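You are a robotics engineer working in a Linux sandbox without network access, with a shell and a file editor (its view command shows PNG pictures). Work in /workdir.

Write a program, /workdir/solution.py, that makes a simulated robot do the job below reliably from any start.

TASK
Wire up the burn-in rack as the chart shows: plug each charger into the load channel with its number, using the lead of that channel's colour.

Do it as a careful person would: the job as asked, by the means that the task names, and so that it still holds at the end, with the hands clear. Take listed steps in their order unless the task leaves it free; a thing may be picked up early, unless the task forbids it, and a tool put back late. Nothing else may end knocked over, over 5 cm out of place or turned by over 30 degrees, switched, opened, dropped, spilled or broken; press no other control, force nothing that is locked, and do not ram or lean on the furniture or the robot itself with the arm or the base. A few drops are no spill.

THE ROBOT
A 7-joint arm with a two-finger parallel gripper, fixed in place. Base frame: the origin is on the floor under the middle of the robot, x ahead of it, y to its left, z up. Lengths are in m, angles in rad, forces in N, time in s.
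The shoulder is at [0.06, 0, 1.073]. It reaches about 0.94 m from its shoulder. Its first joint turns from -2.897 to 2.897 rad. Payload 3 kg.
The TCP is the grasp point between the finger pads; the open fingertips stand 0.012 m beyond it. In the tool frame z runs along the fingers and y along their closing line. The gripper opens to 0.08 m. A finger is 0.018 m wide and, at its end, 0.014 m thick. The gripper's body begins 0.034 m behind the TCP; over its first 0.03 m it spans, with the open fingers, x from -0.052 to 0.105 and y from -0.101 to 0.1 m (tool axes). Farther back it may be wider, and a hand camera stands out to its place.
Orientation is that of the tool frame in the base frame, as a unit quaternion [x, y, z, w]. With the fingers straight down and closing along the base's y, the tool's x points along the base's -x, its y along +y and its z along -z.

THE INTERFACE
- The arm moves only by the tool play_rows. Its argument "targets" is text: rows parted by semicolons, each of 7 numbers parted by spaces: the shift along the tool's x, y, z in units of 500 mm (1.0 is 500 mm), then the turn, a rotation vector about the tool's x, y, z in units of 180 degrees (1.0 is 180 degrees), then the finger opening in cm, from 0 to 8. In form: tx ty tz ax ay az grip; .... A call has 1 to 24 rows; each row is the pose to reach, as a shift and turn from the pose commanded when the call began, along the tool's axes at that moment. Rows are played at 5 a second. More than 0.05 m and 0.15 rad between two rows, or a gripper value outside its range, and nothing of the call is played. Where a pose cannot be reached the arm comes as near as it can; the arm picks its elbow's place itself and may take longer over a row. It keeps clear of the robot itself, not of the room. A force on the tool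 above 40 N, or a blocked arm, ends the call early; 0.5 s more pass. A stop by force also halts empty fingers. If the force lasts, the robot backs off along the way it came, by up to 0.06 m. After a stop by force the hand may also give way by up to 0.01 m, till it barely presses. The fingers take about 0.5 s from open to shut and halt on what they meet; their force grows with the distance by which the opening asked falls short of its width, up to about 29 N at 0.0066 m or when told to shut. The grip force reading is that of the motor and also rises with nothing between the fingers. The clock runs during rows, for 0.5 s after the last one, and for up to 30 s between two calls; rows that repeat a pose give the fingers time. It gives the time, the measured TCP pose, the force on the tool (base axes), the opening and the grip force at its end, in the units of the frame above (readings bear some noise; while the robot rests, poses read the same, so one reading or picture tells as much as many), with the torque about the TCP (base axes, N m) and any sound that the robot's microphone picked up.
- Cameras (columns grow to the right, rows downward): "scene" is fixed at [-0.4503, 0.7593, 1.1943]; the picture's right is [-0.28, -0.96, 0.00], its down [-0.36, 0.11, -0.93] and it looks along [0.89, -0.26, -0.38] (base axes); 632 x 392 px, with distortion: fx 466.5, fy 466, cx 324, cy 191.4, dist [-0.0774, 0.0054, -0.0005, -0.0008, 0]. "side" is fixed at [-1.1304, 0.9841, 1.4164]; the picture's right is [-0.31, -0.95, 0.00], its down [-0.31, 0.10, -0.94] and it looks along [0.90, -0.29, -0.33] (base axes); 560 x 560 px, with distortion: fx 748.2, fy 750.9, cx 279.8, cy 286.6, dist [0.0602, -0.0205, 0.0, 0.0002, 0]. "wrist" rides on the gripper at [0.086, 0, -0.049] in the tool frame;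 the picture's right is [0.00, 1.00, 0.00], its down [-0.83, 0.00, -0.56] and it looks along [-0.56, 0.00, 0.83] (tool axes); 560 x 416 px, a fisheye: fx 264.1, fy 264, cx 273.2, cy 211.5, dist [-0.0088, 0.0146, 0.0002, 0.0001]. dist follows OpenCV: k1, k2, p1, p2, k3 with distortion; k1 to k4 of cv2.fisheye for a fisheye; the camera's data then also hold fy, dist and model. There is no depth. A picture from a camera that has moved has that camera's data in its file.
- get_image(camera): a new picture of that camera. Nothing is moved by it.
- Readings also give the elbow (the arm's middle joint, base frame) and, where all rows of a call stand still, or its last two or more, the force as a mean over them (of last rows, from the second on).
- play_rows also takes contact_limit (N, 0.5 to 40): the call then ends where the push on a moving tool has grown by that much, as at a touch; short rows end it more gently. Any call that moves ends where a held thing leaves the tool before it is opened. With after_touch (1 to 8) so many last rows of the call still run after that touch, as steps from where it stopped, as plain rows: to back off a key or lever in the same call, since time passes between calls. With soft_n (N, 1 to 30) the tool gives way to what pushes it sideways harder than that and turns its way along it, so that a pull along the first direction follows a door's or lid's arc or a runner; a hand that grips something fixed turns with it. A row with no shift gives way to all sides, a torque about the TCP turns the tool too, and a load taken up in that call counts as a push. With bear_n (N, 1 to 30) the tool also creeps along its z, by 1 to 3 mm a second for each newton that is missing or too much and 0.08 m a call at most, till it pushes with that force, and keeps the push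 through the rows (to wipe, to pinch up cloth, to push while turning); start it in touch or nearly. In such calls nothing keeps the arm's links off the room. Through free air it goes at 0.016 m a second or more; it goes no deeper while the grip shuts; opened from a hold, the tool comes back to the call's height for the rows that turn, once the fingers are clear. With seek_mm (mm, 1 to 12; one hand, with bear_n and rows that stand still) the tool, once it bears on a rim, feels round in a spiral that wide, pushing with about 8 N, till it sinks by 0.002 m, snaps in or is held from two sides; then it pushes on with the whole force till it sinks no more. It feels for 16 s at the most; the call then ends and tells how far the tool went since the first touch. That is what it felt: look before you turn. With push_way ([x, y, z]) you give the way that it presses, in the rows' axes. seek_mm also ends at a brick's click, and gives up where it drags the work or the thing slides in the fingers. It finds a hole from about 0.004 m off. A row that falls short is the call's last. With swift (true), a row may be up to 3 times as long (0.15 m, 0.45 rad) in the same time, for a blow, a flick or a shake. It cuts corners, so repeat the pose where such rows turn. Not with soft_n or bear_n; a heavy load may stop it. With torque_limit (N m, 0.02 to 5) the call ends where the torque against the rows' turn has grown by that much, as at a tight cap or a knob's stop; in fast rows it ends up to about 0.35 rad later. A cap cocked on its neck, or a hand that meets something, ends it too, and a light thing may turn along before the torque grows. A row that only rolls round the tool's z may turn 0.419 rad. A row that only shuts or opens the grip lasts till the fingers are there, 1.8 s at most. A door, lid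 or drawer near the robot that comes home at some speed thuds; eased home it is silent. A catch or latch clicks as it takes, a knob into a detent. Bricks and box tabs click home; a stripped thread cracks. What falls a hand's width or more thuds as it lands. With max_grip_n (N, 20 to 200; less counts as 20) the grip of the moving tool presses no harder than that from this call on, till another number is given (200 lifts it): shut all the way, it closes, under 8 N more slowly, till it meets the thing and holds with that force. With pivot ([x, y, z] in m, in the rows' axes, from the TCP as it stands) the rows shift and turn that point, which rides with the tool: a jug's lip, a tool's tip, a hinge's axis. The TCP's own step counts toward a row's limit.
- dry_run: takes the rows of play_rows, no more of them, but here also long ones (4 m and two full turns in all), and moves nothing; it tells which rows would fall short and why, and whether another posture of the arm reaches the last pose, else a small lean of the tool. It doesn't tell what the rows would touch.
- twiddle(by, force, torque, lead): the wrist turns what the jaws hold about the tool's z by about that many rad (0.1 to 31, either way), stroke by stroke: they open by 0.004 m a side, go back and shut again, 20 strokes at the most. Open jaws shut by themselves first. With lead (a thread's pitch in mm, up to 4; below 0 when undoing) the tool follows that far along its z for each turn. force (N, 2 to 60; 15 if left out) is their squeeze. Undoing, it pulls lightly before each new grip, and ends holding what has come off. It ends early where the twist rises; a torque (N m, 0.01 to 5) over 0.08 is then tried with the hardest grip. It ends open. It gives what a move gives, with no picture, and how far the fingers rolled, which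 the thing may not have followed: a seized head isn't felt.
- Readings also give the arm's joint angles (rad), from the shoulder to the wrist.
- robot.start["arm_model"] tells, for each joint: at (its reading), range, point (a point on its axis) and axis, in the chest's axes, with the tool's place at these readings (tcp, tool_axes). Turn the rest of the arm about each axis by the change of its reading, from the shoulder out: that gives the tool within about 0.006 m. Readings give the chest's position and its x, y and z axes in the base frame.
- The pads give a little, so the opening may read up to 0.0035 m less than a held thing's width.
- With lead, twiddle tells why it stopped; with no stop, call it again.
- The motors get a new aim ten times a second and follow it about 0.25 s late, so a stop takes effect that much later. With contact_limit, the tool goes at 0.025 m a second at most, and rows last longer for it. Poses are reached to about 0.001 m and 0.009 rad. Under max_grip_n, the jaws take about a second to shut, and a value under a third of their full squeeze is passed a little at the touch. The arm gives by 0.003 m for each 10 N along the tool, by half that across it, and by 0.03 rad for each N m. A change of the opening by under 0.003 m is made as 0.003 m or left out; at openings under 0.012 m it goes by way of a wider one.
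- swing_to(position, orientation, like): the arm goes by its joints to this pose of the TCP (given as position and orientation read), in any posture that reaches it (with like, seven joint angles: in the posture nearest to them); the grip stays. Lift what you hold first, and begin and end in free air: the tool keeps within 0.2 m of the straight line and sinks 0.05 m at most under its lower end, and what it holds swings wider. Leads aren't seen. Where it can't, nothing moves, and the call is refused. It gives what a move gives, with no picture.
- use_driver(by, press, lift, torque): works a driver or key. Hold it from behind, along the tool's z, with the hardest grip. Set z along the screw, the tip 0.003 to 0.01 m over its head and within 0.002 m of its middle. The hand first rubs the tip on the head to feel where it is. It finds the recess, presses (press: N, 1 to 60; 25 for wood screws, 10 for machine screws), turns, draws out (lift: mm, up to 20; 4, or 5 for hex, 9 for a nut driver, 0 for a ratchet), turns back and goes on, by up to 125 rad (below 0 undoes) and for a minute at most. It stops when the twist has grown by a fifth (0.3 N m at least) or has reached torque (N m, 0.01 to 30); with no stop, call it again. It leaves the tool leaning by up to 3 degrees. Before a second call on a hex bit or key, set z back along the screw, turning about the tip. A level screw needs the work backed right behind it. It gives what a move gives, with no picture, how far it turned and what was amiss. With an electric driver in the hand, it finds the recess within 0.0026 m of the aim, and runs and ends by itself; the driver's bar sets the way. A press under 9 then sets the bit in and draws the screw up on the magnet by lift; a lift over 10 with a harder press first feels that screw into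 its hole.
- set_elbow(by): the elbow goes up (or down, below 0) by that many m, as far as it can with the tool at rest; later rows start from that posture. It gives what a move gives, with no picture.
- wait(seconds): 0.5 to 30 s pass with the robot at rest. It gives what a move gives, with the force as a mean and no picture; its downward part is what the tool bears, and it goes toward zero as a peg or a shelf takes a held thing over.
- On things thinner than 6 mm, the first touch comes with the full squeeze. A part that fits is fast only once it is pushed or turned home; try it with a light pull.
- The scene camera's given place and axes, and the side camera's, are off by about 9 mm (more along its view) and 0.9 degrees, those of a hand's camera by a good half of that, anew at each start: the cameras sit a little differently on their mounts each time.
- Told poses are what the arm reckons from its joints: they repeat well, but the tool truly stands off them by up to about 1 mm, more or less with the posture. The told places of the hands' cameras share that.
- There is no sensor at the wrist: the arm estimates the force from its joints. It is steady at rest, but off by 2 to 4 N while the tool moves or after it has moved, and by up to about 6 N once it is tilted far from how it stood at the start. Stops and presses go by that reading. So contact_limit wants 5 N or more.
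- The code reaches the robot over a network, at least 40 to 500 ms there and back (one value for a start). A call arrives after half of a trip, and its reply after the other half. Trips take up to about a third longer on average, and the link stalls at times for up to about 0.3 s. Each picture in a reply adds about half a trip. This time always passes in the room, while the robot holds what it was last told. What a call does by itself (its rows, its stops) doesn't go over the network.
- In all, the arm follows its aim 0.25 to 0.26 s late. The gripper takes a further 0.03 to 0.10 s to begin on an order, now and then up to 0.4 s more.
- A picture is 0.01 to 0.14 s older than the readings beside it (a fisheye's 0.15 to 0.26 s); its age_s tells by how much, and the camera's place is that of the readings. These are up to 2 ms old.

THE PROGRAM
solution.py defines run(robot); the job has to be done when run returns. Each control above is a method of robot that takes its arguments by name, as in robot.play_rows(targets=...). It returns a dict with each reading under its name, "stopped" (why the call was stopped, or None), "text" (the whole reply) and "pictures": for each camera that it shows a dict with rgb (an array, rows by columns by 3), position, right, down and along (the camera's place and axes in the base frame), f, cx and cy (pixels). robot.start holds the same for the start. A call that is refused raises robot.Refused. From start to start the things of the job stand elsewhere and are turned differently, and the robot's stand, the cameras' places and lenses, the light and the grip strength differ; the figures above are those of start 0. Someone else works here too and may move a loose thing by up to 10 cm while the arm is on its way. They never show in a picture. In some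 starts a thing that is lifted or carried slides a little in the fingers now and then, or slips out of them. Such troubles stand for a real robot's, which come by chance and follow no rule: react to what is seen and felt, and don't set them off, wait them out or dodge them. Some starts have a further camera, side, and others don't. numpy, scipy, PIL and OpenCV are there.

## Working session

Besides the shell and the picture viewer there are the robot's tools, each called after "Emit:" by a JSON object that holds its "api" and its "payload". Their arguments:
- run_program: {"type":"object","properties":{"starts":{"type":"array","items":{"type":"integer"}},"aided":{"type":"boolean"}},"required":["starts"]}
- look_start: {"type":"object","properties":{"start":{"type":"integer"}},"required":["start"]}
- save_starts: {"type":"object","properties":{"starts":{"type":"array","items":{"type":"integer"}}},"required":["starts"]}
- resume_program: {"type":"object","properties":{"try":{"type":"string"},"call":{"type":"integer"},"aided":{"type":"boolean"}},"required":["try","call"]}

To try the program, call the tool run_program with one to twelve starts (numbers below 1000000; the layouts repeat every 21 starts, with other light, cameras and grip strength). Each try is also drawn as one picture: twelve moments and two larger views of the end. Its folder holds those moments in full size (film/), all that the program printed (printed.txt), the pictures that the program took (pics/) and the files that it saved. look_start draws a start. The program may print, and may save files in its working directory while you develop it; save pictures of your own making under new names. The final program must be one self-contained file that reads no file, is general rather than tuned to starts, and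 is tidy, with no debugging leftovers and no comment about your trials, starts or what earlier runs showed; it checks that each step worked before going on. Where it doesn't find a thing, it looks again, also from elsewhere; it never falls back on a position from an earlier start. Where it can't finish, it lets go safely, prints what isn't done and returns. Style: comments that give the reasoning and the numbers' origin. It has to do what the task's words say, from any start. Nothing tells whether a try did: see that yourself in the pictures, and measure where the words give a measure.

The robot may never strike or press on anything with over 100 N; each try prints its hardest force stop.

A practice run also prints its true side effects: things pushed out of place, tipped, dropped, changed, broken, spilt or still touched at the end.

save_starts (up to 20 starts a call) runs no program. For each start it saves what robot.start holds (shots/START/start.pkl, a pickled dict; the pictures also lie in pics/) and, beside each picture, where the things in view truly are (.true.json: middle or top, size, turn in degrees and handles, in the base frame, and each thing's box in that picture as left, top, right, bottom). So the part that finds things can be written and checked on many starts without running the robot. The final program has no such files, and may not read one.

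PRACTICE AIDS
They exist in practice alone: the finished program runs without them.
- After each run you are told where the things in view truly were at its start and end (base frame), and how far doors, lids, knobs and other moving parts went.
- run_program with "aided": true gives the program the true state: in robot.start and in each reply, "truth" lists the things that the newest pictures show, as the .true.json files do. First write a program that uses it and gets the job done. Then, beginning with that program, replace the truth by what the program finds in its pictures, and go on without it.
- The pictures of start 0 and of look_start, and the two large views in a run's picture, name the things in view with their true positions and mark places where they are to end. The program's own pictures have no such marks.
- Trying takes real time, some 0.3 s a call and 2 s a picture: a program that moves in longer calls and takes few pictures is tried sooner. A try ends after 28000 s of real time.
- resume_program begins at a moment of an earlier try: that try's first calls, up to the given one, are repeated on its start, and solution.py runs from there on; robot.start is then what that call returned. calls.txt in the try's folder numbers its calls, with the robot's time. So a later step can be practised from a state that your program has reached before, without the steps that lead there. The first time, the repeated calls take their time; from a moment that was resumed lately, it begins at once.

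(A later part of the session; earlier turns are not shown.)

```bash
cd /workdir; cat src/a_head.py src/b_view.py src/c_leads.py
```

```text
"""Wire the burn-in rack: for each channel, its lead's flat plug goes into the charger and its barrel
plug into the load bank.

The hand camera first measures the rack, and with it its own mount. Then, lead by lead, the table is
scanned, the flat plug is gripped and plugged in, and the barrel plug is picked up where that leaves it.
A plug counts as home when it has been heard to snap; at the end each one is looked at as well. A step
that fails is let go of, and the next one is planned from a new scan.

Planning is done in the bank's frame: the origin is on the table under the middle of the bank's front
face, u runs to the right (channel 1 to 8), n into the rack and h up. A heading is measured from n,
anticlockwise. Lengths are in m, angles in rad.
"""
import contextlib
import itertools
import re

import cv2
import numpy as np
from scipy.optimize import least_squares
from scipy.spatial.transform import Rotation

UP = np.array([0.0, 0.0, 1.0])
AHEAD = np.array([0.0, 1.0, 0.0])

# The chart's colours, channel 1 first, and how the bank's labels and its navy case look to the cameras.
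COLOURS = ("red", "yellow", "green", "blue", "orange", "white", "purple", "black")
LABEL_RGB = np.array([(175, 45, 45), (215, 180, 35), (50, 140, 65), (45, 80, 185),
                      (215, 105, 35), (215, 215, 210), (115, 60, 165), (45, 47, 52)], float)
BANK_RGB = np.array((55.0, 80.0, 115.0))

# The rack's dimensions, triangulated from hand-camera pictures. The table's height and the chargers'
# place behind the bank only start the search: the survey measures both.
TABLE_Z = 0.74
PITCH = 0.062
CHANNEL_U = (np.arange(8) - 3.5) * PITCH
BANK_HALF, BANK_DEPTH, BANK_TOP = 0.252, 0.07, 0.06
LABEL_HALF, LABEL_N, STRIP_H = 0.0223, (0.0026, 0.0326), (0.046, 0.055)
SOCKET_H, SOCKET_RADIUS = 0.031, 0.0025
PORT_N, PORT_H, PORT_HALF = 0.1057, 0.1112, (0.0067, 0.0027)
# The bank and the chargers as boxes (low and high corner), with room for the play between the two.
FIXTURES = np.array([[(-BANK_HALF, 0, 0), (BANK_HALF, BANK_DEPTH, BANK_TOP)], [(-0.3, 0.085, 0), (0.3, 0.35, 0.13)]])


class Trouble(Exception):
    """A step didn't work; the caller lets go and looks again."""


def wrap(angle):
    """The same angle between -pi and pi."""
    return (angle + np.pi) % (2 * np.pi) - np.pi


def level(heading):
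    """The level unit vector with this heading."""
    return np.array([-np.sin(heading), np.cos(heading), 0.0])


def tool_axes(heading, tilt=0.0):
    """The tool's axes (columns) for a plug with this heading. The camera is then over the cord, and a
    positive tilt points the fingers forward, which brings the wrist nearer to the shoulder."""
    ahead = level(heading)
    down = np.array([-ahead, np.cross(UP, ahead), -UP]).T
    return down @ Rotation.from_rotvec([0, -tilt, 0]).as_matrix()


class Frame:
    """A level frame whose second axis has the given yaw in the parent frame."""

    def __init__(self, x, y, z, yaw):
        self.origin, self.yaw = np.array([x, y, z], float), yaw
        s, c = np.sin(yaw), np.cos(yaw)
        self.axes = np.array([[s, c, 0], [-c, s, 0], [0, 0, 1]])

    def out(self, points):
        """From this frame to the parent."""
        return np.asarray(points) @ self.axes.T + self.origin

    def into(self, points):
        """From the parent to this frame."""
        return (np.asarray(points) - self.origin) @ self.axes


BASE = Frame(0, 0, 0, np.pi / 2)


def box_corners(low, high):
    return np.array(list(itertools.product(*zip(low, high))), float)


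# ---------------------------------------------------------------- pictures

class View:
    """One picture, with its camera placed in a chosen frame."""

    # The hand camera's told place and axes (rows: right, down, along) in the tool frame.
    MOUNT_AT = np.array([0.086, 0.0, -0.049])
    MOUNT_AXES = np.array([[0, 1, 0], [-0.8269, 0, -0.5623], [-0.5623, 0, 0.8269]])

    def __init__(self, picture, opening=None, mount=np.zeros(6)):
        """opening is the fingers', for a picture of the hand camera."""
        self.picture, self.opening = picture, opening
        self.rgb = picture["rgb"]
        self.told_axes = np.array([picture["right"], picture["down"], picture["along"]], float)
        self.told_at = np.array(picture["position"], float)
        self.place(BASE, mount)
        self.clear = self.clear_pixels()

    def place(self, frame, mount):
        """Put the camera into a frame; mount is its true shift and turn from the told pose."""
        self.at = frame.into(self.told_at + mount[:3] @ self.told_axes)
        self.axes = Rotation.from_rotvec(mount[3:]).as_matrix().T @ self.told_axes @ frame.axes
        return self

    def project(self, points):
        """Pixels of points; those that the lens doesn't cover land far outside the picture."""
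        p, k = self.picture, self.picture["dist"]
        x, y, z = np.moveaxis((np.asarray(points) - self.at) @ self.axes.T, -1, 0)
        if p["model"] == "fisheye":
            r = np.maximum(np.hypot(x, y), 1e-9)
            t = np.arctan2(r, z)
            t2 = t * t
            scale = np.where(t < 1.5, t * (1 + t2 * (k[0] + t2 * (k[1] + t2 * (k[2] + t2 * k[3])))), 9) / r
        else:
            z = np.maximum(z, 1e-3)
            r2 = (x * x + y * y) / z ** 2
            scale = np.where(r2 < 1.2, 1 + r2 * (k[0] + r2 * k[1]), 9) / z
        return np.stack([p["cx"] + p["f"] * scale * x, p["cy"] + p["fy"] * scale * y], -1)

    def tool_pose(self):
        """The TCP and the tool's axes in the base frame. The camera's told pose has finer digits than
        the plain readings."""
        axes = Rotation.from_matrix(self.told_axes.T @ self.MOUNT_AXES).as_matrix()
        return self.told_at - axes @ self.MOUNT_AT, axes

    def clear_pixels(self):
        """Where the picture shows the room, not the hand or the fisheye's black corners."""
        clear = np.ones(self.rgb.shape[:2], np.uint8)
        if self.opening is None:
            return clear
        p = self.picture
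        rows, cols = np.indices(clear.shape)
        clear[np.hypot(cols - p["cx"], rows - p["cy"]) > 1.04 * p["f"]] = 0
        tcp, axes = self.tool_pose()
        y = self.opening / 2
        # A finger and its linkage in the tool frame, as large as they stand in the picture; then the palm's edge.
        parts = [box_corners((-0.011, y - 0.001, -0.016), (0.010, y + 0.016, 0.0135)),
                 np.r_[box_corners((-0.011, y, -0.016), (0.011, y + 0.017, -0.008)),
                       box_corners((-0.012, y + 0.006, -0.036), (0.016, y + 0.034, -0.030))]]
        for part, side in itertools.product(parts, (1, -1)):
            outline = self.project(tcp + part * (1, side, 1) @ axes.T).astype(np.int32)
            cv2.fillConvexPoly(clear, cv2.convexHull(outline), 0)
        palm = np.array([(0.032, y, -0.032) for y in np.linspace(-0.11, 0.11, 15)])
        edge = self.project(tcp + palm @ axes.T)
        cv2.fillPoly(clear, [np.r_[edge, [(2000, 2000), (-2000, 2000)]].astype(np.int32)], 0)
        return clear

    def sample(self, points, image=None):
        """The picture's colours at a two-dimensional array of points, and which of them are in view."""
        q = self.project(points).astype(np.float32)
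        return (cv2.remap(self.rgb if image is None else image, q, None, cv2.INTER_LINEAR),
                cv2.remap(self.clear, q, None, cv2.INTER_NEAREST) > 0)


def plane(us, ns, hs):
    """A grid of points; one of the three coordinates is a single number."""
    return np.squeeze(np.stack(np.meshgrid(us, ns, hs), -1))


def chroma(rgb):
    """Two colour ratios and the brightness, as logarithms: shade then changes the last alone."""
    r, g, b = np.moveaxis(np.log(np.asarray(rgb, np.float32) + 12), -1, 0)
    return np.stack([r - g, b - (r + g) / 2, (r + g + b) / 3], -1)


def likeness(features, rgb):
    """0 to 1; the widths cover the cameras' colour casts and exposures."""
    return np.exp(-0.5 * (((features - chroma(rgb)) / np.float32([0.25, 0.3, 0.55])) ** 2).sum(-1))


# ---------------------------------------------------------------- finding the rack

def spot_bank(view):
    """Search a picture for the row of eight labels on navy. Gives a score (up to 8) and a rough frame."""
    cell = 0.005
    ticks = np.arange(-1.1, 1.1, cell)
    rgb, seen = view.place(BASE, np.zeros(6)).sample(plane(ticks, ticks, TABLE_Z + BANK_TOP))
    features = chroma(rgb)
    labels = [cv2.blur(likeness(features, c) * seen, (4, 4)) for c in LABEL_RGB]
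    navy = cv2.blur(likeness(features, BANK_RGB) * seen, (2, 2))
    yaws = np.radians(np.arange(0, 360, 1.5))
    right, ahead = np.c_[np.sin(yaws), -np.cos(yaws)], np.c_[np.cos(yaws), np.sin(yaws)]
    best = (0.0, None)
    for k in (0, 1, 2, 4, 6):  # the colours that stand out from a grey room seed the search
        seeds = np.argwhere(labels[k] > 0.35)[:, ::-1]
        if not len(seeds):
            continue
        seeds = seeds[::len(seeds) // 1500 + 1]

        def at(image, u, n):
            q = np.clip(np.rint(seeds[:, None] + (u * right + n * ahead) / cell).astype(int), 0, len(ticks) - 1)
            return image[q[..., 1], q[..., 0]]

        score = sum(at(labels[c], u, 0) * (0.4 + 0.3 * at(navy, u + PITCH / 2, 0.01) + 0.3 * at(navy, u, 0.032))
                    for c, u in enumerate(CHANNEL_U - CHANNEL_U[k]))
        i, j = np.unravel_index(score.argmax(), score.shape)
        if score[i, j] > best[0]:
            x, y = ticks[seeds[i]] - CHANNEL_U[k] * right[j] - np.mean(LABEL_N) * ahead[j]
            best = (score[i, j], Frame(x, y, TABLE_Z, wrap(yaws[j])))
    return best


def rack_outlines():
    """Short pieces (two ends each) of the edges of the labels, strips, sockets and ports; with each,
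    from how far it can be measured, and whether it is on a charger."""
    def quad(corners, count):
        corners = np.array(corners)
        return [(a + (b - a) * t, a + (b - a) * (t + 0.01)) for a, b in zip(corners, np.roll(corners, 1, 0))
                for t in np.linspace(0.2, 0.8, count)]

    ring = ((-1, 0), (1, 0), (1, 1), (-1, 1))
    pieces, ranges, on_charger = [], [], []
    for u in CHANNEL_U:
        label = quad([(u + s * LABEL_HALF, LABEL_N[i], BANK_TOP) for s, i in ring], 4)
        strip = quad([(u + s * LABEL_HALF, 0, STRIP_H[i]) for s, i in ring], 4)
        socket = [[(u + SOCKET_RADIUS * np.cos(b), 0, SOCKET_H + SOCKET_RADIUS * np.sin(b)) for b in (a, a + 0.01)]
                  for a in np.arange(8) * np.pi / 4]
        port = quad([(u + s * PORT_HALF[0], 0, PORT_H + (2 * i - 1) * PORT_HALF[1]) for s, i in ring], 3)
        for group, limit in ((label, 0.3), (strip, 0.25), (socket, 0.16), (port, 0.3)):
            pieces += group
            ranges += [limit] * len(group)
            on_charger += [group is port] * len(group)
    return np.array(pieces), np.array(ranges), np.array(on_charger)


def find_edges(view, pieces, reach):
    """The strongest edge within reach (px) across each piece: found or not, its pixel and its normal."""
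    start, end = np.moveaxis(view.project(pieces), 1, 0)
    normal = (end - start)[:, ::-1] * (-1, 1)
    normal /= np.linalg.norm(normal, axis=1)[:, None] + 1e-12
    steps = np.arange(-reach - 0.5, reach + 0.51, 0.25)
    line = (start[:, None] + normal[:, None] * steps[:, None]).astype(np.float32)
    profile = cv2.remap(cv2.GaussianBlur(view.rgb.astype(np.float32), (0, 0), 0.6), line, None, cv2.INTER_LINEAR)
    slope = np.linalg.norm(profile[:, 4:] - profile[:, :-4], axis=-1)
    peak = slope.argmax(1)
    found = (peak > 0) & (peak < slope.shape[1] - 1) & (slope.max(1) > 6)
    found &= cv2.remap(view.clear, line, None, cv2.INTER_NEAREST).all(1)
    weight = np.clip(slope - 0.7 * slope.max(1)[:, None], 0, None)
    offset = weight @ steps[2:-2] / (weight.sum(1) + 1e-9)
    return found, start + normal * offset[:, None], normal


def patch_scores(match, seen, size, surround):
    """By how much a box of this size (cells) stands out from its surround, all over a match map."""
    outer = tuple(s + 2 * surround for s in size)
    inside, around = cv2.blur(match, size), cv2.blur(match, outer)
    share = np.prod(size) / np.prod(outer)
    return (inside - around) / (1 - share) * (cv2.blur(seen.astype(np.float32), outer) > 0.97)


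class Rack:
    """The hand camera's true mount, the frame of the bank as it was surveyed, and within that frame the
    chargers and the bank as it stands now. Views at several headings and tilts tell the mount's error
    from the rack's place."""

    # One sigma of each unknown, and 0 for one that is held: the mount as the robot's data give it, the rest loose.
    SURVEYING = np.r_[[0.004] * 3, [0.007] * 3, 0.05, 0.05, 0.01, 0.2, 0.02, 0.01, 0.005, 0.02, np.zeros(4)]
    FOLLOWING = np.r_[np.zeros(14), 0.02, 0.02, 0, 0.05]

    def __init__(self, rough):
        self.start = np.r_[np.zeros(6), rough.origin, rough.yaw, 0, PORT_N, 0, np.pi / 2, 0, 0, 0, np.pi / 2]
        self.adopt(self.start)

    def adopt(self, values):
        """values: the mount's shift and turn; then x, y, z and yaw of the frame, the chargers and the bank."""
        self.values, self.mount = values, values[:6]
        self.frame, self.chargers, self.bank = (Frame(*part) for part in values[6:].reshape(3, 4))

    def placed(self, points, on_charger):
        """Points of the bank's and the chargers' models in the frame."""
        return np.where(on_charger, self.chargers.out(points).T, self.bank.out(points).T).T

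    def solve(self, views, sightings, noise, spread):
        """sightings, per view: model points, on a charger or not, their pixels, the measured directions.
        Gives what each then misses by (px)."""
        free, values = spread > 0, self.values.copy()

        def misses(unknowns):
            values[free] = unknowns
            self.adopt(values)
            out = [(unknowns - self.start[free]) / spread[free] * noise]
            for view, (points, on_charger, pixels, normals) in zip(views, sightings):
                shown = view.place(self.frame, self.mount).project(self.placed(points, on_charger))
                out.append(((shown - pixels) * normals).sum(1))
            return np.concatenate(out)

        fit = least_squares(misses, values[free], loss="cauchy", f_scale=noise, x_scale=spread[free])
        return abs(misses(fit.x))[free.sum():]

    def port_scores(self, view, us):
        """A grid on the chargers' faces, in steps of 0.5 mm, and how like a port's middle each point is."""
        grid = self.chargers.out(plane(us, 0, PORT_H + np.arange(-20, 21) * 0.0005).swapaxes(0, 1))
        image, seen = view.sample(grid)
        return grid, patch_scores(-chroma(image)[..., 2], seen, (27, 11), 4)

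    def find_row(self, views):
        """The chargers stand up to half a pitch to one side of the bank, so one port alone can't tell
        which it is: slide all eight along together."""
        us, shifts = np.arange(-0.35, 0.35, 0.0005), np.arange(-0.06, 0.06, 0.001)
        scores = np.max([self.port_scores(view, us)[1].max(0) for view in views], 0)
< truncated lines 310-392 >
... roll=0.0):
        self.channel, self.kind, self.at = channel, kind, np.array(at, float)
        self.heading, self.pitch, self.roll, self.misfit = heading, pitch, roll, 0.0

    @property
    def axes(self):
        """Rows, before the roll: along, to the left, up."""
        ahead = level(self.heading)
        along = ahead * np.cos(self.pitch) + UP * np.sin(self.pitch)
        left = np.array([-ahead[1], ahead[0], 0])
        return np.array([along, left, UP * np.cos(self.pitch) - ahead * np.sin(self.pitch)])

    @property
    def section(self):
        """The corners of the body's cross-section (left, up), less their rounding."""
        s, c = np.sin(self.roll), np.cos(self.roll)
        half = np.array([WIDTH[self.kind], HEIGHT[self.kind]]) / 2 - 0.0004
        return box_corners(-half, half) @ [[c, s], [-s, c]]

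    def parts(self):
        """Corner points of the body, of the sleeve with a stub of cord, and of the metal."""
        w, t = METAL_WIDTH[self.kind] / 2, HEIGHT[self.kind] / 2
        section = self.section + np.sign(self.section) * (0.0004, 0)
        # The lower edges lie in shade; a white plug's sides are as dull as the table nearly to the top.
        section[:, 1] = np.maximum(section[:, 1], t - 0.0015 if self.channel == WHITE else 0.001 - t)
        body = np.array([(along, *corner) for along in (-BODY_HALF, BODY_HALF) for corner in section])
        sleeve = np.r_[box_corners((-BODY_HALF, -0.003, -0.002), (-BODY_HALF, 0.003, 0.002)),
                       box_corners((-0.034, -0.0018, -0.001), (-0.034, 0.0018, 0.001))]
        metal = box_corners((BODY_HALF, -w, -0.003), (BODY_HALF + METAL, w, 0.003))
        return [self.at + part @ self.axes for part in (body, sleeve, metal)]


class Sheet:
    """A picture redrawn on the table's plane in 1 mm cells, each with the lead whose colour it has."""

    CELL, H = 0.001, 0.005
    # The part of the plane that is looked at: the table's front and both sides of the bank.
    LOW, HIGH = np.array([-0.5, -0.27]), np.array([0.5, 0.16])

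    def __init__(self, view, middle, reach):
        self.eye, self.middle = view.at, middle
        self.low = np.clip(middle[:2] - reach, self.LOW, self.HIGH - 0.1)
        high = np.clip(middle[:2] + reach, self.LOW + 0.1, self.HIGH)
        grid = plane(np.arange(self.low[0], high[0], self.CELL), np.arange(self.low[1], high[1], self.CELL), self.H)
        self.grid = grid[..., :2].astype(np.float32)
        rgb, seen = view.sample(grid)
        for box in FIXTURES:
            box = box_corners(*box + np.array([[-0.004], [0.004]]) * (1, 1, 0))
            box[:, 2] = np.minimum(box[:, 2], self.eye[2] - 0.02)
            hidden = cv2.convexHull(self.cells(self.cast(box)).astype(np.int32))
            seen &= cv2.fillConvexPoly(np.ones(seen.shape, np.uint8), hidden, 0) > 0
        self.label, self.share = self.classify(*self.over_table(rgb, seen))
        # The shadow at the foot of a fixture is as dark as the black lead.
        for low, high in FIXTURES:
            foot = ((grid > low - 0.016) & (grid < high + 0.016)).all(-1) & (self.label == BLACK)
            self.label[foot], self.share[foot] = UNSEEN, 0
        self.owners = np.where((self.share > 0.5) | (self.label == UNSEEN), self.label, BARE).astype(np.uint8)

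    def over_table(self, rgb, seen):
        """Each cell's colour as a multiple of the bare table's around it, and which cells are table."""
        def spread(image, cells):
            small = cv2.resize(image, None, fx=0.25, fy=0.25, interpolation=cv2.INTER_AREA)
            return cv2.resize(cv2.GaussianBlur(small, (0, 0), cells / 4), seen.shape[::-1])

        rgb = cv2.GaussianBlur(rgb.astype(np.float32), (0, 0), 0.6) + 1
        table = np.median(rgb[seen][::7], 0) if seen.any() else np.float32(100)
        for limit, cells in ((0.45, 36), (0.3, 16)):
            odd = np.uint8(abs(np.log(rgb / table)).max(-1) > limit)
            weight = np.float32(seen & (cv2.dilate(odd * seen, disc(11)) == 0)) + np.float32(1e-4)
            table = spread(rgb * weight[..., None], cells) / spread(weight, cells)[..., None]
        # Toward the table's rim, an odd patch wider than two plugs side by side is the floor or the tray;
        # what isn't in view may be part of it.
        rim = (self.grid[..., 1] < -0.19) | (abs(self.grid[..., 0]) > 0.38)
        patches = np.pad(odd | ~seen, 40, constant_values=1)
        floor = cv2.morphologyEx(patches, cv2.MORPH_OPEN, np.ones((41, 41), np.uint8))[40:-40, 40:-40]
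        return rgb / table, seen & ~(rim & (cv2.dilate(floor * seen, disc(15)) > 0))

    @staticmethod
    def classify(ratio, seen):
        """For each cell the likeliest lead, and how much of the cell that lead fills (0 to 1)."""
        light = ratio.mean(-1)
        tint = (ratio - light[..., None]) / (light[..., None] + 0.1)
        hues = np.float32(list(HUES.values()))
        hues = (hues - hues.mean(1)[:, None]) / (hues.mean(1)[:, None] + 0.1)
        size = np.linalg.norm(hues, axis=1)
        along = tint @ (hues / size[:, None]).T
        best = along.argmax(-1)
        label = np.uint8(list(HUES))[best]
        share = np.clip((along.max(-1) / size[best] - 0.45) / 0.4 + 0.5, 0, 1)
        # White is 1.8 times as bright as the table. Black is 0.25 to 0.55 times as bright, and its gloss
        # is a little redder than the table; shadows keep the table's tint and mostly stay above 0.6.
        dark = light - 2 * np.clip(ratio[..., 0] - ratio[..., 1], 0, 0.05)
        for grey, fill in ((WHITE, (light - 1.3) / 0.4 + 0.5), (BLACK, (0.56 - dark) / 0.2 + 0.5)):
            wins = (share < 0.5) & (fill > share)
            label[wins], share[wins] = grey, np.minimum(fill, 1)[wins]
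        label[share <= 0], label[~seen] = BARE, UNSEEN
        return label, share.astype(np.float32)

    def cast(self, points):
        """Where points appear on the sheet."""
        span = points - self.eye
        return (self.eye + span * ((self.H - self.eye[2]) / span[..., 2])[..., None])[..., :2]

    def cells(self, points):
        """Column and row of points of the sheet."""
        return (np.asarray(points)[..., :2] - self.low) / self.CELL

    def lookup(self, image, points, outside):
        """A map's values at points; outside stands for those beyond the sheet."""
        q = self.cells(points).astype(np.float32).reshape(1, -1, 2)
        return cv2.remap(image, q, None, cv2.INTER_NEAREST, borderValue=outside).reshape(np.shape(points)[:-1])

    def evidence(self, channel):
        """How much of each cell is this lead's, and whether that is known: another lead may hide it.
        Dark cells count as known, since most of them are shadows."""
        return self.share * (self.label == channel), np.isin(self.owners, (channel, BARE, BLACK))

    def outside(self, plug, grid):
        """The distance of cells from the plug's outline (negative inside), and from its metal's."""
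        gaps = []
        for part in plug.parts():
            hull = cv2.convexHull(self.cast(part).astype(np.float32))[:, 0]
            normals = (np.roll(hull, -1, 0) - hull)[:, ::-1] * np.float32([1, -1])
            normals /= np.linalg.norm(normals, axis=1)[:, None] + 1e-12
            gaps.append((grid @ normals.T - (hull * normals).sum(1)).max(-1))
        return np.minimum(gaps[0], gaps[1]), gaps[2]

    def candidates(self, channel, kinds):
        """Rough poses of either plug on each patch of the colour that is thicker than a cord."""
        share, known = self.evidence(channel)
        vote = cv2.blur((2 * share - 1) * known, (2, 2)).astype(np.float32)
        vote = cv2.copyMakeBorder(vote, 80, 80, 80, 80, cv2.BORDER_CONSTANT, value=0)
        _, _, stats, middles = cv2.connectedComponentsWithStats(np.uint8(cv2.blur(share, (9, 9)) > 0.75))
        offsets = plane(np.arange(-20, 21), np.arange(-20, 21), 0)[..., :2] * 2 * self.CELL
        found = []
        for i in np.argsort(-stats[1:, 4])[:4] + 1:
            if not 12 < stats[i, 4] < 2000:  # a speck, or more than four plugs' area
                continue
            col, row = np.rint(middles[i]).astype(int)
            window = vote[row + 16:row + 145:2, col + 16:col + 145:2]
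            for kind in kinds:
                middle, scores = np.r_[self.grid[row, col], HEIGHT[kind] / 2], []
                headings = np.arange(30) * 2 * np.pi / 30
                for heading in headings:
                    gap = self.outside(Plug(channel, kind, middle, heading), middle[:2] + offsets)[0]
                    template = np.interp(gap, (-0.001, 0.001, 0.003, 0.004), (1, -0.5, -0.5, 0))
                    scores.append(cv2.matchTemplate(window, np.float32(template), cv2.TM_CCORR) / abs(template).sum())
                scores = np.array(scores)
                for _ in range(2):  # a patch can be two plugs that touch
                    j, y, x = np.unravel_index(scores.argmax(), scores.shape)
                    if scores[j, y, x] > 0.4:
                        found.append(Plug(channel, kind, middle + np.array([x - 12, y - 12, 0]) * 2 * self.CELL,
                                          headings[j]))
                    scores[:, max(y - 4, 0):y + 5, max(x - 4, 0):x + 5] = -1
        return found

    def fits(self, channel, kinds=(FLAT, BARREL)):
        """Every plug that a patch of this lead's colour could be, each with its misfit."""
        return [fit_plug([self], rough) for rough in self.candidates(channel, kinds)]

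    def trace(self, plug, length):
        """Points 3 mm apart along the cord behind a plug, each with its heading toward the plug. Where
        another lead lies over the cord, the trace goes straight on."""
        share = cv2.GaussianBlur(self.evidence(plug.channel)[0], (0, 0), 1.5)
        at, heading = plug.at - level(plug.heading) * (BODY_HALF + SLEEVE), plug.heading
        turns, trail, lost = np.linspace(-0.6, 0.6, 25), [], 0
        while len(trail) * 0.003 < length and lost < 5:
            rays = np.array([at - np.outer(np.arange(3, 13) * 0.001, level(heading + turn)) for turn in turns])
            heading += 0.6 * turns[(self.lookup(share, rays, 0).mean(1) - 0.15 * abs(turns)).argmax()]
            at = at - 0.003 * level(heading)
            lost = lost + 1 if self.lookup(self.owners, at, UNSEEN) in (BARE, UNSEEN) else 0
            trail.append((at, heading))
        return trail[:len(trail) - lost]

    def cord_points(self, channel):
        """Points all along the middle of a lead, each with both headings of the lead there."""
        own = cv2.GaussianBlur(np.float32(self.owners == channel), (0, 0), 1.5)
        slope_n, slope_u = np.gradient(own)
        sine, cosine = (cv2.blur(image, (15, 15)) for image in (2 * slope_u * slope_n, slope_u ** 2 - slope_n ** 2))
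        cells = np.argwhere((own > 0.6) & (own > cv2.dilate(own, disc(5)) - 0.05))[::8]
        return [(np.r_[self.grid[row, col], 0], np.arctan2(sine[row, col], cosine[row, col]) / 2 + turn)
                for row, col in cells for turn in (0, np.pi)]

    def clutter(self, plug=None):
        """What lies on each cell, apart from the given plug: nothing (0), a CORD or a LUMP."""
        owners = self.owners.copy()
        if plug:
            owners[np.minimum(*self.outside(plug, self.grid)) < 0.002] = BARE
        bodies = sum(cv2.morphologyEx(np.uint8(owners == channel), cv2.MORPH_OPEN, disc(8)) for channel in range(8))
        # Near a plug's body even thin things stand high: they are its sleeve or its metal.
        return np.uint8(owners < BARE) * (CORD + (cv2.dilate(bodies, disc(19)) > 0)).astype(np.uint8)


def fit_plug(sheets, rough):
    """Fit the plug's outline to the sheets. Two sheets from different places also give its height and
    pitch, for it may rest on a cord. The misfit is the wrong area as a share of the outline's."""
    samples = []
    for sheet in sheets:
        share, known = sheet.evidence(rough.channel)
        col, row = np.rint(sheet.cells(rough.at)).astype(int)
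        window = np.s_[max(row - 48, 0):max(row + 49, 0), max(col - 48, 0):max(col + 49, 0)]
        gap, metal_gap = sheet.outside(rough, sheet.grid[window])
        # The cord tells front from back, so the lane ahead of the plug counts too.
        reverse = Plug(rough.channel, rough.kind, rough.at, rough.heading + np.pi)
        near = (gap < 0.005) | (sheet.outside(reverse, sheet.grid[window])[0] < 0.002)
        # The metal often mirrors something as bright as the white lead; a flat blade can also look black.
        if rough.channel == WHITE or (rough.channel, rough.kind) == (BLACK, FLAT):
            near &= (metal_gap > 0) | (gap < -0.002)
        if len(sheets) > 1:  # the cord behind the sleeve bends up or down, which isn't the plug's pitch
            near &= (sheet.grid[window] - sheet.cast(rough.at)) @ level(rough.heading)[:2] > -0.022
        near &= known[window]
        samples.append((sheet.grid[window][near], share[window][near]))
    # Steps in u, n and heading; in height and pitch; in roll. Its cord can hold a barrel plug on edge.
    steps = np.array([0.001, 0.001, 0.04, 0.001, 0.04, 0.15])
    free = np.array([True] * 3 + [len(sheets) > 1] * 2 + [rough.kind == BARREL])

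    def posed(x):
        change = np.zeros(6)
        change[free] = x * steps[free]
        plug = Plug(rough.channel, rough.kind, rough.at + (*change[:2], 0), wrap(rough.heading + change[2]),
                    change[4], change[5] + 0.3 * free[5])
        plug.at[2] = plug.section[:, 1].max() + 0.0004 + max(change[3], -0.001)
        return plug

    def fills(x):
        return [np.clip(0.5 - sheet.outside(posed(x), grid)[0] / 0.0025, 0, 1)
                for sheet, (grid, _) in zip(sheets, samples)]

    def misses(x):
        return np.concatenate([fill - share for fill, (_, share) in zip(fills(x), samples)] + [0.3 * x])

    x = least_squares(lambda y: misses(y - 10), np.full(free.sum(), 10.0), diff_step=0.005, max_nfev=12,
                      xtol=1e-3).x - 10
    plug = posed(x)
    wrong, shown = (misses(x)[:-len(x)] ** 2).sum(), sum(fill.sum() for fill in fills(x))
    whole = len(sheets) * (2 * BODY_HALF * WIDTH[plug.kind] + 0.00005) / Sheet.CELL ** 2
    plug.misfit = (wrong + 0.7 * max(whole - shown, 0)) / max(shown, whole)
    return plug


def best_pair(fits, cost=lambda plug: plug.misfit):
    """A lead's plugs by kind: of these fits, at most one of each kind and one to a patch, with the least
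    cost in all. A plug that is left out counts as 0.3: with a third of its area wrong, a fit is no plug."""
    choices = [[None] + [plug for plug in fits if plug.kind == kind] for kind in (FLAT, BARREL)]
    best = min((pair for pair in itertools.product(*choices)
                if None in pair or np.linalg.norm(pair[0].at - pair[1].at) > 0.011),
               key=lambda pair: sum(cost(plug) if plug else 0.3 for plug in pair))
    return {plug.kind: plug for plug in best if plug}
```

```bash
cd /workdir; cat src/d_arm.py src/e_survey.py
```

```text
# ---------------------------------------------------------------- the arm

# Of the arm's 0.719 m: as far as it works with ease, and as far as it may go. A push is commanded up to
# 8 mm beyond where the hand is, and that must not carry the elbow past straight.
EASY_STRETCH, FULL_STRETCH = 0.69, 0.705
# High over the table's front, where a swing has its 0.2 m of room.
OVERVIEW = (0.0, -0.15, 0.31)


class Arm:
    """Moves and pictures in the bank's frame."""

    def __init__(self, robot):
        self.robot, self.reading = robot, robot.start
        self.frame, self.mount = BASE, np.zeros(6)
        self.grip = 0.08
        self.sounds = []
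        model = robot.start["arm_model"]
        self.shoulder = np.array(robot.start["chest position"]) + model["point"][0]
        self.wrist_range = model["range"][6]
        self.precise = None

    def base_pose(self):
        """The TCP and the tool's axes in the base frame; from the last picture, if nothing has moved since."""
        if self.precise is not None:
            return self.precise
        return np.array(self.reading["position"]), Rotation.from_quat(self.reading["orientation"]).as_matrix()

    @property
    def at(self):
        return self.frame.into(self.base_pose()[0])

    @property
    def axes(self):
        return self.frame.axes.T @ self.base_pose()[1]

    @property
    def tilt(self):
        return np.arctan2(-self.axes[2, 0], -self.axes[2, 2])

    @property
    def heading(self):
        """With as many full turns as the last joint's reading shows."""
        across = self.axes[:, 1]
        near = self.azimuth(self.at) - self.reading["joint angles"][6]
        return near + wrap(np.arctan2(-across[1], -across[0]) - near)

    @property
    def width(self):
        return self.reading["grip_width"]

    @property
    def force(self):
        """On the tool; the mean at rest, where the reading has one."""
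        return np.array(self.reading.get("mean force") or self.reading["wrist_force"]) @ self.frame.axes

    def azimuth(self, at):
        """The heading from the shoulder to a point. The last joint reads about azimuth less heading."""
        u, n, _ = at - self.frame.into(self.shoulder)
        return np.arctan2(-u, n)

    def heading_range(self, at, margin=0.3):
        """The headings over a point that keep the last joint this far from its ends."""
        return self.azimuth(at) - self.wrist_range[1] + margin, self.azimuth(at) - self.wrist_range[0] - margin

    def unwound(self, at, heading):
        """The heading with the number of full turns that suits the last joint."""
        middle = np.mean(self.heading_range(at))
        return middle + wrap(heading - middle)

    def stretch(self, at, heading, tilt):
        """How far the wrist's centre would be from the shoulder; 0.719 is the arm's whole length. That
        centre lies 0.2068 behind the TCP and 0.088 off the tool's axis (from the arm's model)."""
        axis = tool_axes(heading, tilt)[:, 2]
        span = self.frame.into(self.shoulder) - (np.asarray(at) - 0.2068 * axis)
        along = span @ axis
        return np.hypot(np.linalg.norm(span - along * axis) - 0.088, along)

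    def listen(self, reply):
        """A plug snaps as it goes home and pops as it comes out."""
        self.sounds += re.findall("snap|pop", " ".join(re.findall("^heard.*", reply["text"], re.MULTILINE)))
        return reply

    def note(self, reply):
        self.reading, self.precise = self.listen(reply), None

    def play(self, poses, **options):
        """Play (place, axes, opening) rows. They are reckoned from the measured pose, so playing the
        same pose again takes out what is left of an error."""
        at, axes = self.at, self.axes
        rows = [np.r_[(p - at) @ axes / 0.5, Rotation.from_matrix(axes.T @ r).as_rotvec() / np.pi, grip * 100]
                for p, r, grip in poses]
        self.note(self.robot.play_rows(targets=";".join(" ".join("%.5f" % v for v in row) for row in rows), **options))
        return not self.reading["stopped"]

    def move(self, *stations, step=0.04, hold=0, grip=None, **options):
        """Go through (place, heading, tilt) stations in straight lines, in rows a little under the limits of
        0.05 m and 0.15 rad; hold repeats the last row. False if it was stopped."""
        self.grip = self.grip if grip is None else grip
        last, poses = np.r_[self.at, self.heading, self.tilt], []
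        for at, heading, tilt in stations:
            goal = np.r_[at, heading, tilt]
            count = int(max(np.linalg.norm((goal - last)[:3]) / step, np.linalg.norm((goal - last)[3:]) / 0.125)) + 1
            poses += [(p[:3], tool_axes(*p[3:]), self.grip) for p in np.linspace(last, goal, count + 1)[1:]]
            last = goal
        poses += poses[-1:] * hold
        return all(self.play(poses[i:i + 24], **options) for i in range(0, len(poses), 24))

    def shift(self, by, rows=1, hold=0, grip=None, **options):
        """Move by a vector without turning."""
        self.grip = self.grip if grip is None else grip
        return self.play([(self.at + np.asarray(by) * min(i / rows, 1), self.axes, self.grip)
                          for i in range(1, rows + hold + 1)], **options)

    def swing(self, at, tilt=0.0):
        """Go by the joints to a place in free air, into the upright posture: the first joint points at the
        place, and the third and fifth are straight. If that is refused, straight moves have to do."""
        x, y, z = self.frame.out(at)
        like = np.array(self.robot.start["joint angles"]) * (0, 1, 0, 1, 0, 1, 0)
        like[[0, 6]] = np.arctan2(y, x), self.azimuth(at)
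        orientation = Rotation.from_matrix(self.frame.axes @ tool_axes(0.0, tilt)).as_quat().tolist()
        with contextlib.suppress(self.robot.Refused):
            self.note(self.robot.swing_to(position=[x, y, z], orientation=orientation, like=like.tolist()))

    def unwind(self):
        """Straight moves can wind the first and third joints against each other till the arm meets the
        robot's body, or leave the elbow past straight (0.47). A swing undoes both."""
        joints = self.reading["joint angles"]
        if abs(joints[2]) > 0.5 or joints[3] < 0.5:
            self.move((self.at * (1, 1, 0) + UP * OVERVIEW[2], self.heading, self.tilt))
            with contextlib.suppress(self.robot.Refused):
                self.move((OVERVIEW, 0.0, 0.0))
            self.swing(OVERVIEW)

    def look(self):
        """A picture from the hand camera, placed in the frame."""
        picture = self.listen(self.robot.get_image(camera="wrist"))["pictures"]["wrist"]
        view = View(picture, self.width, self.mount).place(self.frame, self.mount)
        self.precise = view.tool_pose()
        return view

    def within_reach(self, at, heading, tilt):
        """The station, brought toward the shoulder and into the last joint's range as far as need be."""
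        at = np.array(at, float)
        inward = (self.frame.into(self.shoulder) - at) * (1, 1, 0)
        while self.stretch(at, heading, tilt) > EASY_STRETCH:
            at += 0.01 * inward / np.linalg.norm(inward)
        return at, np.clip(self.unwound(at, heading), *self.heading_range(at)), tilt

    def view_from(self, at, heading=0.0, tilt=0.0):
        """A picture from there, or from as near to there as the arm reaches. It is taken at rest, since
        the hand camera's pictures are up to 0.26 s old."""
        self.move(self.within_reach(at, heading, tilt), hold=2)
        return self.look()


# ---------------------------------------------------------------- the survey

# Place, heading and tilt of the survey's pictures. The turned ones show the camera's sideways error,
# the tilted ones its error in height; the hand stays at least 4 cm off the rack in all of them.
SURVEY = (((-0.2, -0.08, 0.18), 0.0, 0.1), ((-0.13, 0.02, 0.15), 0.0, 0.45), ((-0.08, -0.06, 0.15), 0.9, 0.0),
          ((0.0, -0.08, 0.2), 0.0, -0.3), ((0.0, -0.06, 0.08), 0.0, 0.0), ((0.08, -0.06, 0.15), -0.9, 0.0),
          ((0.13, 0.02, 0.15), 0.0, 0.45), ((0.2, -0.08, 0.18), 0.0, 0.0))
# From the robot's middle: near enough to swing round it, and higher than the rack.
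LOOKOUT, LOOKOUT_TILT = (0.0, 0.42, 0.4), 0.35


def approach_bank(arm, rough):
    """Look down at where the bank is thought to be, till the hand camera agrees. Gives its frame or None."""
    for _ in range(3):
        arm.frame = rough
        arm.swing(OVERVIEW)
        score, found = spot_bank(arm.view_from(OVERVIEW))
        if score < 1.5:
            return None
        if np.linalg.norm(found.origin - rough.origin) < 0.05 and abs(wrap(found.yaw - rough.yaw)) < 0.2:
            return found
        rough = found
    return None


def bank_guesses(arm):
    """Rough frames of the bank: from the start's pictures, then from a sweep of the hand round the robot."""
    spots = [spot_bank(View(picture)) for picture in arm.robot.start["pictures"].values()]
    yield from (frame for score, frame in sorted(spots, key=lambda spot: -spot[0]) if score > 1.0)
    for yaw in (0.8, 0.0, -0.8, -1.6, 1.6):
        arm.frame = Frame(0, 0, TABLE_Z, yaw)
        arm.swing(LOOKOUT, LOOKOUT_TILT)
        score, frame = spot_bank(arm.view_from(LOOKOUT, 0.0, LOOKOUT_TILT))
        if score > 1.0:
            yield frame


def survey(arm):
    """Find the rack and measure it. Afterwards the arm works in the bank's frame."""
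    for guess in bank_guesses(arm):
        rough = approach_bank(arm, guess)
        if rough is None:
            continue
        arm.frame, rack = rough, Rack(rough)
        views = [arm.view_from(*station) for station in SURVEY]
        if rack.fit(views):
            arm.frame, arm.mount = rack.frame, rack.mount
            return rack
        arm.move((OVERVIEW, 0, 0))
    raise Trouble("the rack wasn't found")
```

```bash
cd /workdir; sed -n 215,280p src/b_view.py; sed -n 1,28p src/c_leads.py; cat src/f_grip.py src/g_push.py
```

```text
    def find_row(self, views):
        """The chargers stand up to half a pitch to one side of the bank, so one port alone can't tell
        which it is: slide all eight along together."""
        us, shifts = np.arange(-0.35, 0.35, 0.0005), np.arange(-0.06, 0.06, 0.001)
        scores = np.max([self.port_scores(view, us)[1].max(0) for view in views], 0)
        values = self.values.copy()
        values[10] += shifts[np.interp(CHANNEL_U + shifts[:, None], us, scores).sum(1).argmax()]
        self.adopt(values)

    def middles(self, view, ports):
        """Sightings of the middles of the labels (and ports), searched for within 2 cm of the model."""
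        view.place(self.frame, self.mount)
        points, on_charger, pixels = [], [], []
        for u, rgb in zip(CHANNEL_U, LABEL_RGB):
            label = np.array([u, np.mean(LABEL_N), BANK_TOP])
            grid = self.bank.out(label + plane(np.arange(-45, 46), np.arange(-38, 39), 0) * 0.001)
            image, seen = view.sample(grid)
            searches = [(label, False, 0.2, grid, patch_scores(likeness(chroma(image), rgb), seen, (45, 31), 3))]
            if ports:
                searches.append(((u, 0, PORT_H), True, 0.4, *self.port_scores(view, u + np.arange(-50, 51) * 0.0005)))
            for middle, is_port, least, grid, scores in searches:
                if scores.max() > least:
                    points.append(middle)
                    on_charger.append(is_port)
                    pixels.append(view.project(grid.reshape(-1, 3)[scores.argmax()]))
        twice = np.repeat(np.arange(len(points)), 2)
        return (np.reshape(points, (-1, 3))[twice], np.array(on_charger, bool)[twice],
                np.reshape(pixels, (-1, 2))[twice], np.tile(np.eye(2), (len(points), 1)))

    def fit_edges(self, views, spread):
        """Gives for each edge that was found its miss (px), and whether it is on a charger."""
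        pieces, ranges, on_charger = rack_outlines()
        for reach in (3, 2, 1.5, 1.5):
            placed, sightings = self.placed(pieces, on_charger), []
            for view in views:
                found, pixels, normals = find_edges(view, placed, reach)
                found &= np.linalg.norm(placed[:, 0] - view.at, axis=1) < ranges
                sightings.append((pieces[found, 0], on_charger[found], pixels[found], normals[found]))
            misses = self.solve(views, sightings, 0.5, spread)
        return misses, np.concatenate([sighting[1] for sighting in sightings])

    def fit(self, views):
        """Middles first, then edges. True if the model sits on the pictures: most edges within a third of a
        pixel, and each port's twelve found once or more."""
        self.solve(views, [self.middles(view, False) for view in views], 2.0, self.SURVEYING)
        self.find_row(views)
        for _ in range(2):
            self.solve(views, [self.middles(view, True) for view in views], 2.0, self.SURVEYING)
        misses, on_charger = self.fit_edges(views, self.SURVEYING)
        return np.median(misses) < 0.35 and on_charger.sum() > 100

    def follow(self, view):
        """The bank stands loose on the table, and a long push slides it back by some millimetres. Its labels
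        show that, but one that is half hidden misleads: so the edges are fitted from the labels and from
        several slides, and the fit that meets the most of them is kept, if that is more than one channel
        has (40)."""
        before, fits = self.values, []
        self.solve([view], [self.middles(view, False)], 2.0, self.FOLLOWING)
        for start in [self.values] + [before + np.r_[np.zeros(15), slide, 0, 0] for slide in (0, 0.0035, 0.007)]:
            self.adopt(start)
            fits.append(((self.fit_edges([view], self.FOLLOWING)[0] < 0.6).sum(), self.values))
        met, values = max(fits, key=lambda fit: fit[0])
        self.adopt(values if met > 50 else before)


# ---------------------------------------------------------------- finding the leads

FLAT, BARREL = 0, 1
KINDS = ("flat", "barrel")
WHITE, BLACK, BARE, UNSEEN = 5, 7, 8, 9
CORD, LUMP = 1, 2
# Measured in hand-camera pictures: a plug's body is 28 mm long, with 10 mm of metal in front and a 10 mm
# sleeve behind. Pairs of values are for the flat and the barrel plug.
BODY_HALF, METAL, SLEEVE = 0.014, 0.010, 0.010
WIDTH, HEIGHT, METAL_WIDTH = (0.016, 0.011), (0.009, 0.011), (0.013, 0.004)
# The six hues as multiples of the table's colour beside them, which takes out cast and exposure.
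HUES = {0: (1.47, 0.50, 0.44), 1: (1.86, 1.44, 0.34), 2: (0.52, 1.08, 0.63),
        3: (0.49, 0.73, 1.37), 4: (1.85, 0.94, 0.41), 6: (1.02, 0.62, 1.24)}


def disc(size):
    return cv2.getStructuringElement(cv2.MORPH_ELLIPSE, (size, size))


class Plug:
    """A plug's pose: the middle of its body, its heading, its pitch (tip up is positive) and its roll."""

    def __init__(self, channel, kind, at, heading, pitch=0.0, roll=0.0):
        self.channel, self.kind, self.at = channel, kind, np.array(at, float)
        self.heading, self.pitch, self.roll, self.misfit = heading, pitch, roll, 0.0

    @property
    def axes(self):
# ---------------------------------------------------------------- choosing a grip

# The fingers' sizes are from the robot's data, the cord's from the pictures.
FINGER_HALF, FINGER_THICK, FINGER_TIP = 0.009, 0.014, 0.012
CORD_THICK = 0.0036
# The last joint is planned to stay this far from its ends.
WRIST_MARGIN = 0.12
# Beyond 0.5 the hand camera would come down on the table.
TILTS = np.arange(0, 0.51, 0.1)
# The upright of the rack with the chart on it.
UPRIGHT = np.array([(-0.3, 0.15, 0), (0.3, 0.35, 0.36)])


def hand_outline(opening):
    """Points on the underside of the hand, in the tool frame. The robot's data give one box round it all,
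    but near the fingers the hand is slimmer than that."""
    palm = [(x, y, z) for x, z in ((-0.018, -0.035), (0.018, -0.035), (-0.03, -0.05), (0.03, -0.05))
            for y in np.linspace(-0.101, 0.101, 21)]
    bulge = [(-0.052, y, -0.04) for y in np.linspace(-0.04, 0.04, 5)]
    camera = [(x, y, z) for x, z in ((0.075, -0.045), (0.095, -0.048), (0.105, -0.058)) for y in (-0.025, 0, 0.025)]
    fingers = [(x, side * (opening / 2 + y), z) for x in (-0.01, 0.01) for side in (-1, 1)
               for y, z in ((0, FINGER_TIP), (FINGER_THICK, FINGER_TIP), (0.017, -0.01), (0.034, -0.03))]
    return np.array(palm + bulge + camera + fingers)


def under_fingers(at, heading, inner, outer):
    """A point for each square millimetre under both fingers, from inner to outer off the middle."""
    side = np.arange(inner, outer, 0.001)
    along, across = np.meshgrid(np.linspace(-0.01, 0.01, 21), np.r_[side, -side])
    return at + along[..., None] * level(heading) + across[..., None] * level(heading + np.pi / 2)


class Grip:
    """Where the hand shuts: over a point of the table, with the fingertips at the height floor."""

    def __init__(self, over, heading, tilt, opening, floor, cost):
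        tips = FINGER_TIP * np.cos(tilt) + FINGER_HALF * abs(np.sin(tilt))
        self.at = over * (1, 1, 0) - level(heading) * FINGER_TIP * np.sin(tilt) + UP * (floor + tips)
        self.heading, self.tilt, self.opening, self.floor, self.cost = heading, tilt, opening, floor, cost

    def station(self, rise=0.0):
        """Place, heading and tilt of the hand, this far above the grip."""
        return self.at + UP * rise, self.heading, self.tilt


def plug_grips(sheet, plug):
    """Grips on a plug's body for which the fingers find room. 3 mm behind the middle is best: the
    fingers then stay off the face even if the plug slides back in them."""
    clutter, width = sheet.clutter(plug), np.ptp(plug.section[:, 0]) + 0.0008
    slides, yaws, gaps = (-0.003, 0, -0.006, 0.003), (0, -0.18, 0.18, -0.36, 0.36), (0.006, 0.0025)
    for slide, yaw, gap in itertools.product(slides, yaws, gaps):
        # Jaws that are set askew turn the plug into line as they shut.
        over, heading = plug.at + slide * level(plug.heading), plug.heading + yaw
        opening = width / np.cos(yaw) + 2 * FINGER_HALF * abs(np.tan(yaw)) + 2 * gap
        below = sheet.lookup(clutter, under_fingers(over, heading, width / 2, opening / 2 + FINGER_THICK + 0.001), 0)
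        if (below == LUMP).sum() > 8:  # a few square millimetres are the picture's noise
            continue
        # Over a cord the fingertips stop just above it, which still leaves them half of the plug's height.
        cords = (below == CORD).sum() > 8
        floor = max(CORD_THICK + 0.0002 if cords else 0.001, plug.at[2] - HEIGHT[plug.kind] / 2)
        cost = abs(slide + 0.003) * 100 + abs(yaw) * 3 + 0.5 * (gap < 0.004) + 0.5 * cords
        for tilt in TILTS:
            yield Grip(over, heading, tilt, opening, floor, cost)


def cord_grips(sheet, channel, points, ends, opening=0.012):
    """Grips at these points of a cord, where nothing lies under the fingers and no other lead between
    them; the nearer to one of the ends, the better."""
    clutter = sheet.clutter()
    for over, heading in points:
        below = sheet.lookup(clutter, under_fingers(over, heading, opening / 2 - 0.0015,
                                                    opening / 2 + FINGER_THICK + 0.001), 0)
        middle, between = (sheet.lookup(sheet.owners, under_fingers(over, heading, 0, half), BARE)
                           for half in (0.002, opening / 2))
        strangers = (between != channel) & (between < BARE)
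        if (below > 0).sum() < 12 and (middle == channel).mean() > 0.5 and strangers.sum() < 25:
            cost = 17 * min(np.linalg.norm((over - end)[:2]) for end in ends)
            for tilt in TILTS:
                yield Grip(over, heading, tilt, opening, 0.0004, cost)


def lead_grips(sheet, channel):
    """Grips on any part of a lead. Held by a plug, all of it hangs straight; held by its cord, it hangs
    double; both strands at once are the last resort."""
    plugs, points = best_pair(sheet.fits(channel)).values(), sheet.cord_points(channel)
    ends = [plug.at for plug in plugs] or [sheet.eye]
    groups = [(1 - plug.kind, plug_grips(sheet, plug)) for plug in plugs]
    groups += [(extra, cord_grips(sheet, channel, points, ends, opening))
               for extra, opening in ((3, 0.012), (7, 0.028), (8, 0.05))]
    for extra, grips in groups:
        for grip in grips:
            grip.cost += extra
            yield grip


# ---------------------------------------------------------------- pushing a plug home

# A plug's middle is this far before the face when its tip is 4 mm off, and when it is home.
POISED, HOME = 0.028, 0.016


def standing_out(view, mouth, heading, channel, kind):
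    """How far short of HOME a plug shows in a picture from above: its body is the box of one colour
    that stands out from its surround. Infinite if there is no such box before the mouth."""
    cell, way = 0.0005, level(heading)
    across, along = np.meshgrid(np.arange(-26, 27) * cell, np.arange(-109.5, 10) * cell)
    top = mouth + UP * HEIGHT[kind] / 2
    features = chroma(view.sample(top + along[..., None] * way + across[..., None] * np.cross(way, UP))[0])
    lane, middle = abs(across) < WIDTH[kind] / 2 - 0.001, abs(along + 0.018) < 0.009
    # Another cord may lie over the plug, so only the likeliest third of the cells give its colour.
    core = features[lane & middle]
    own = np.median(core[np.argsort(-likeness(core, LABEL_RGB[channel]))[:len(core) // 3]], 0)
    # Shade dims a plug toward the face: the stronger its tint, the less its brightness counts.
    spread = np.array([0.12, 0.12, 0.25]) + np.array([0.25, 0.25, 0.4]) * np.linalg.norm(own[:2])
    match = np.exp(-0.5 * (((features - own) / spread) ** 2).sum(-1))
    if match[middle & lane].mean() - match[middle & (abs(across) > WIDTH[kind] / 2 + 0.002)].mean() < 0.2:
        return np.inf
    # From behind, the lit part of the rear face shows too, and makes the body look longer.
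    sight = top - way * (HOME + BODY_HALF) - view.at
    length = 2 * BODY_HALF + 0.8 * HEIGHT[kind] * max(sight @ way / -sight[2], 0)

    def edge(at):
        return (match * lane * np.sign(at - along) * (abs(at - along) < 0.003)).sum()

    return max(np.arange(-6, 21) * cell,
               key=lambda out: edge(BODY_HALF - HOME - out) - edge(BODY_HALF - HOME - out - length))


class Push:
    """Ways to get the held plug into the port before it. Made while the plug is still clear of it."""

    # A plug takes about 14 N; the robot's estimate is off by up to 6 N, and the fingers hold over 30 N.
    FORCE = 24
    # What the push grows by per metre of commanded travel: the give of the arm, its wrist and the pads together.
    STIFFNESS = 2900.0

    def __init__(self, arm, mouth, heading):
        self.arm, self.mouth, self.heading, self.way = arm, mouth, heading, level(heading)
        self.free, self.heard, self.start = arm.force @ self.way, len(arm.sounds), arm.at

    @property
    def home(self):
        """Whether the last thing heard since the plug was poised is a snap."""
        return self.arm.sounds[self.heard:][-1:] == ["snap"]

    @property
    def bearing(self):
        """The options of play_rows that keep up the push."""
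        return {"bear_n": self.FORCE, "push_way": list(self.way @ self.arm.axes)}

    def ease(self):
        """Take off the push but for 7 N; any pull would draw the plug out again. A stop at a touch eases
        it by itself, which the reading shows only a moment later."""
        self.arm.shift(np.zeros(3))
        excess = self.free - self.arm.force @ self.way - 7
        if excess > 0:
            self.arm.shift(-self.way * excess / self.STIFFNESS, hold=1)

    def straight(self, distance):
        """The rows go 7 mm beyond home, for the arm gives way by that much."""
        self.arm.shift(self.way * (distance + 0.007), rows=22, hold=2, contact_limit=self.FORCE)

    def seek(self, radius):
        """Feel round for the hole. True if the metal is then at least half-way in."""
        arm = self.arm
        self.ease()
        arm.shift(-self.way * 0.003, hold=1)
        arm.shift(np.zeros(3), hold=5, seek_mm=radius, **self.bearing)
        deep = (arm.at - self.start) @ self.way > POISED - HOME - METAL / 2
        return self.home or (deep and "held from two sides" in arm.reading["text"])

    def rock(self):
        """A plug that sits askew in the fingers sticks short of home: tip it up and down under the
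        push, about the mouth. The hand never leans toward the rack."""
        arm, at, tilt = self.arm, self.arm.at, self.arm.tilt
        for pitch in (0.06, -0.06, 0.13, -0.13, 0.2, 0.0):
            turn = Rotation.from_rotvec(np.cross(self.way, UP) * pitch)
            station = self.mouth + turn.apply(at - self.mouth), self.heading, tilt + pitch
            if not self.home and tilt + pitch > -0.04 and arm.stretch(*station) < FULL_STRETCH:
                arm.move(station, hold=4, **self.bearing)
```

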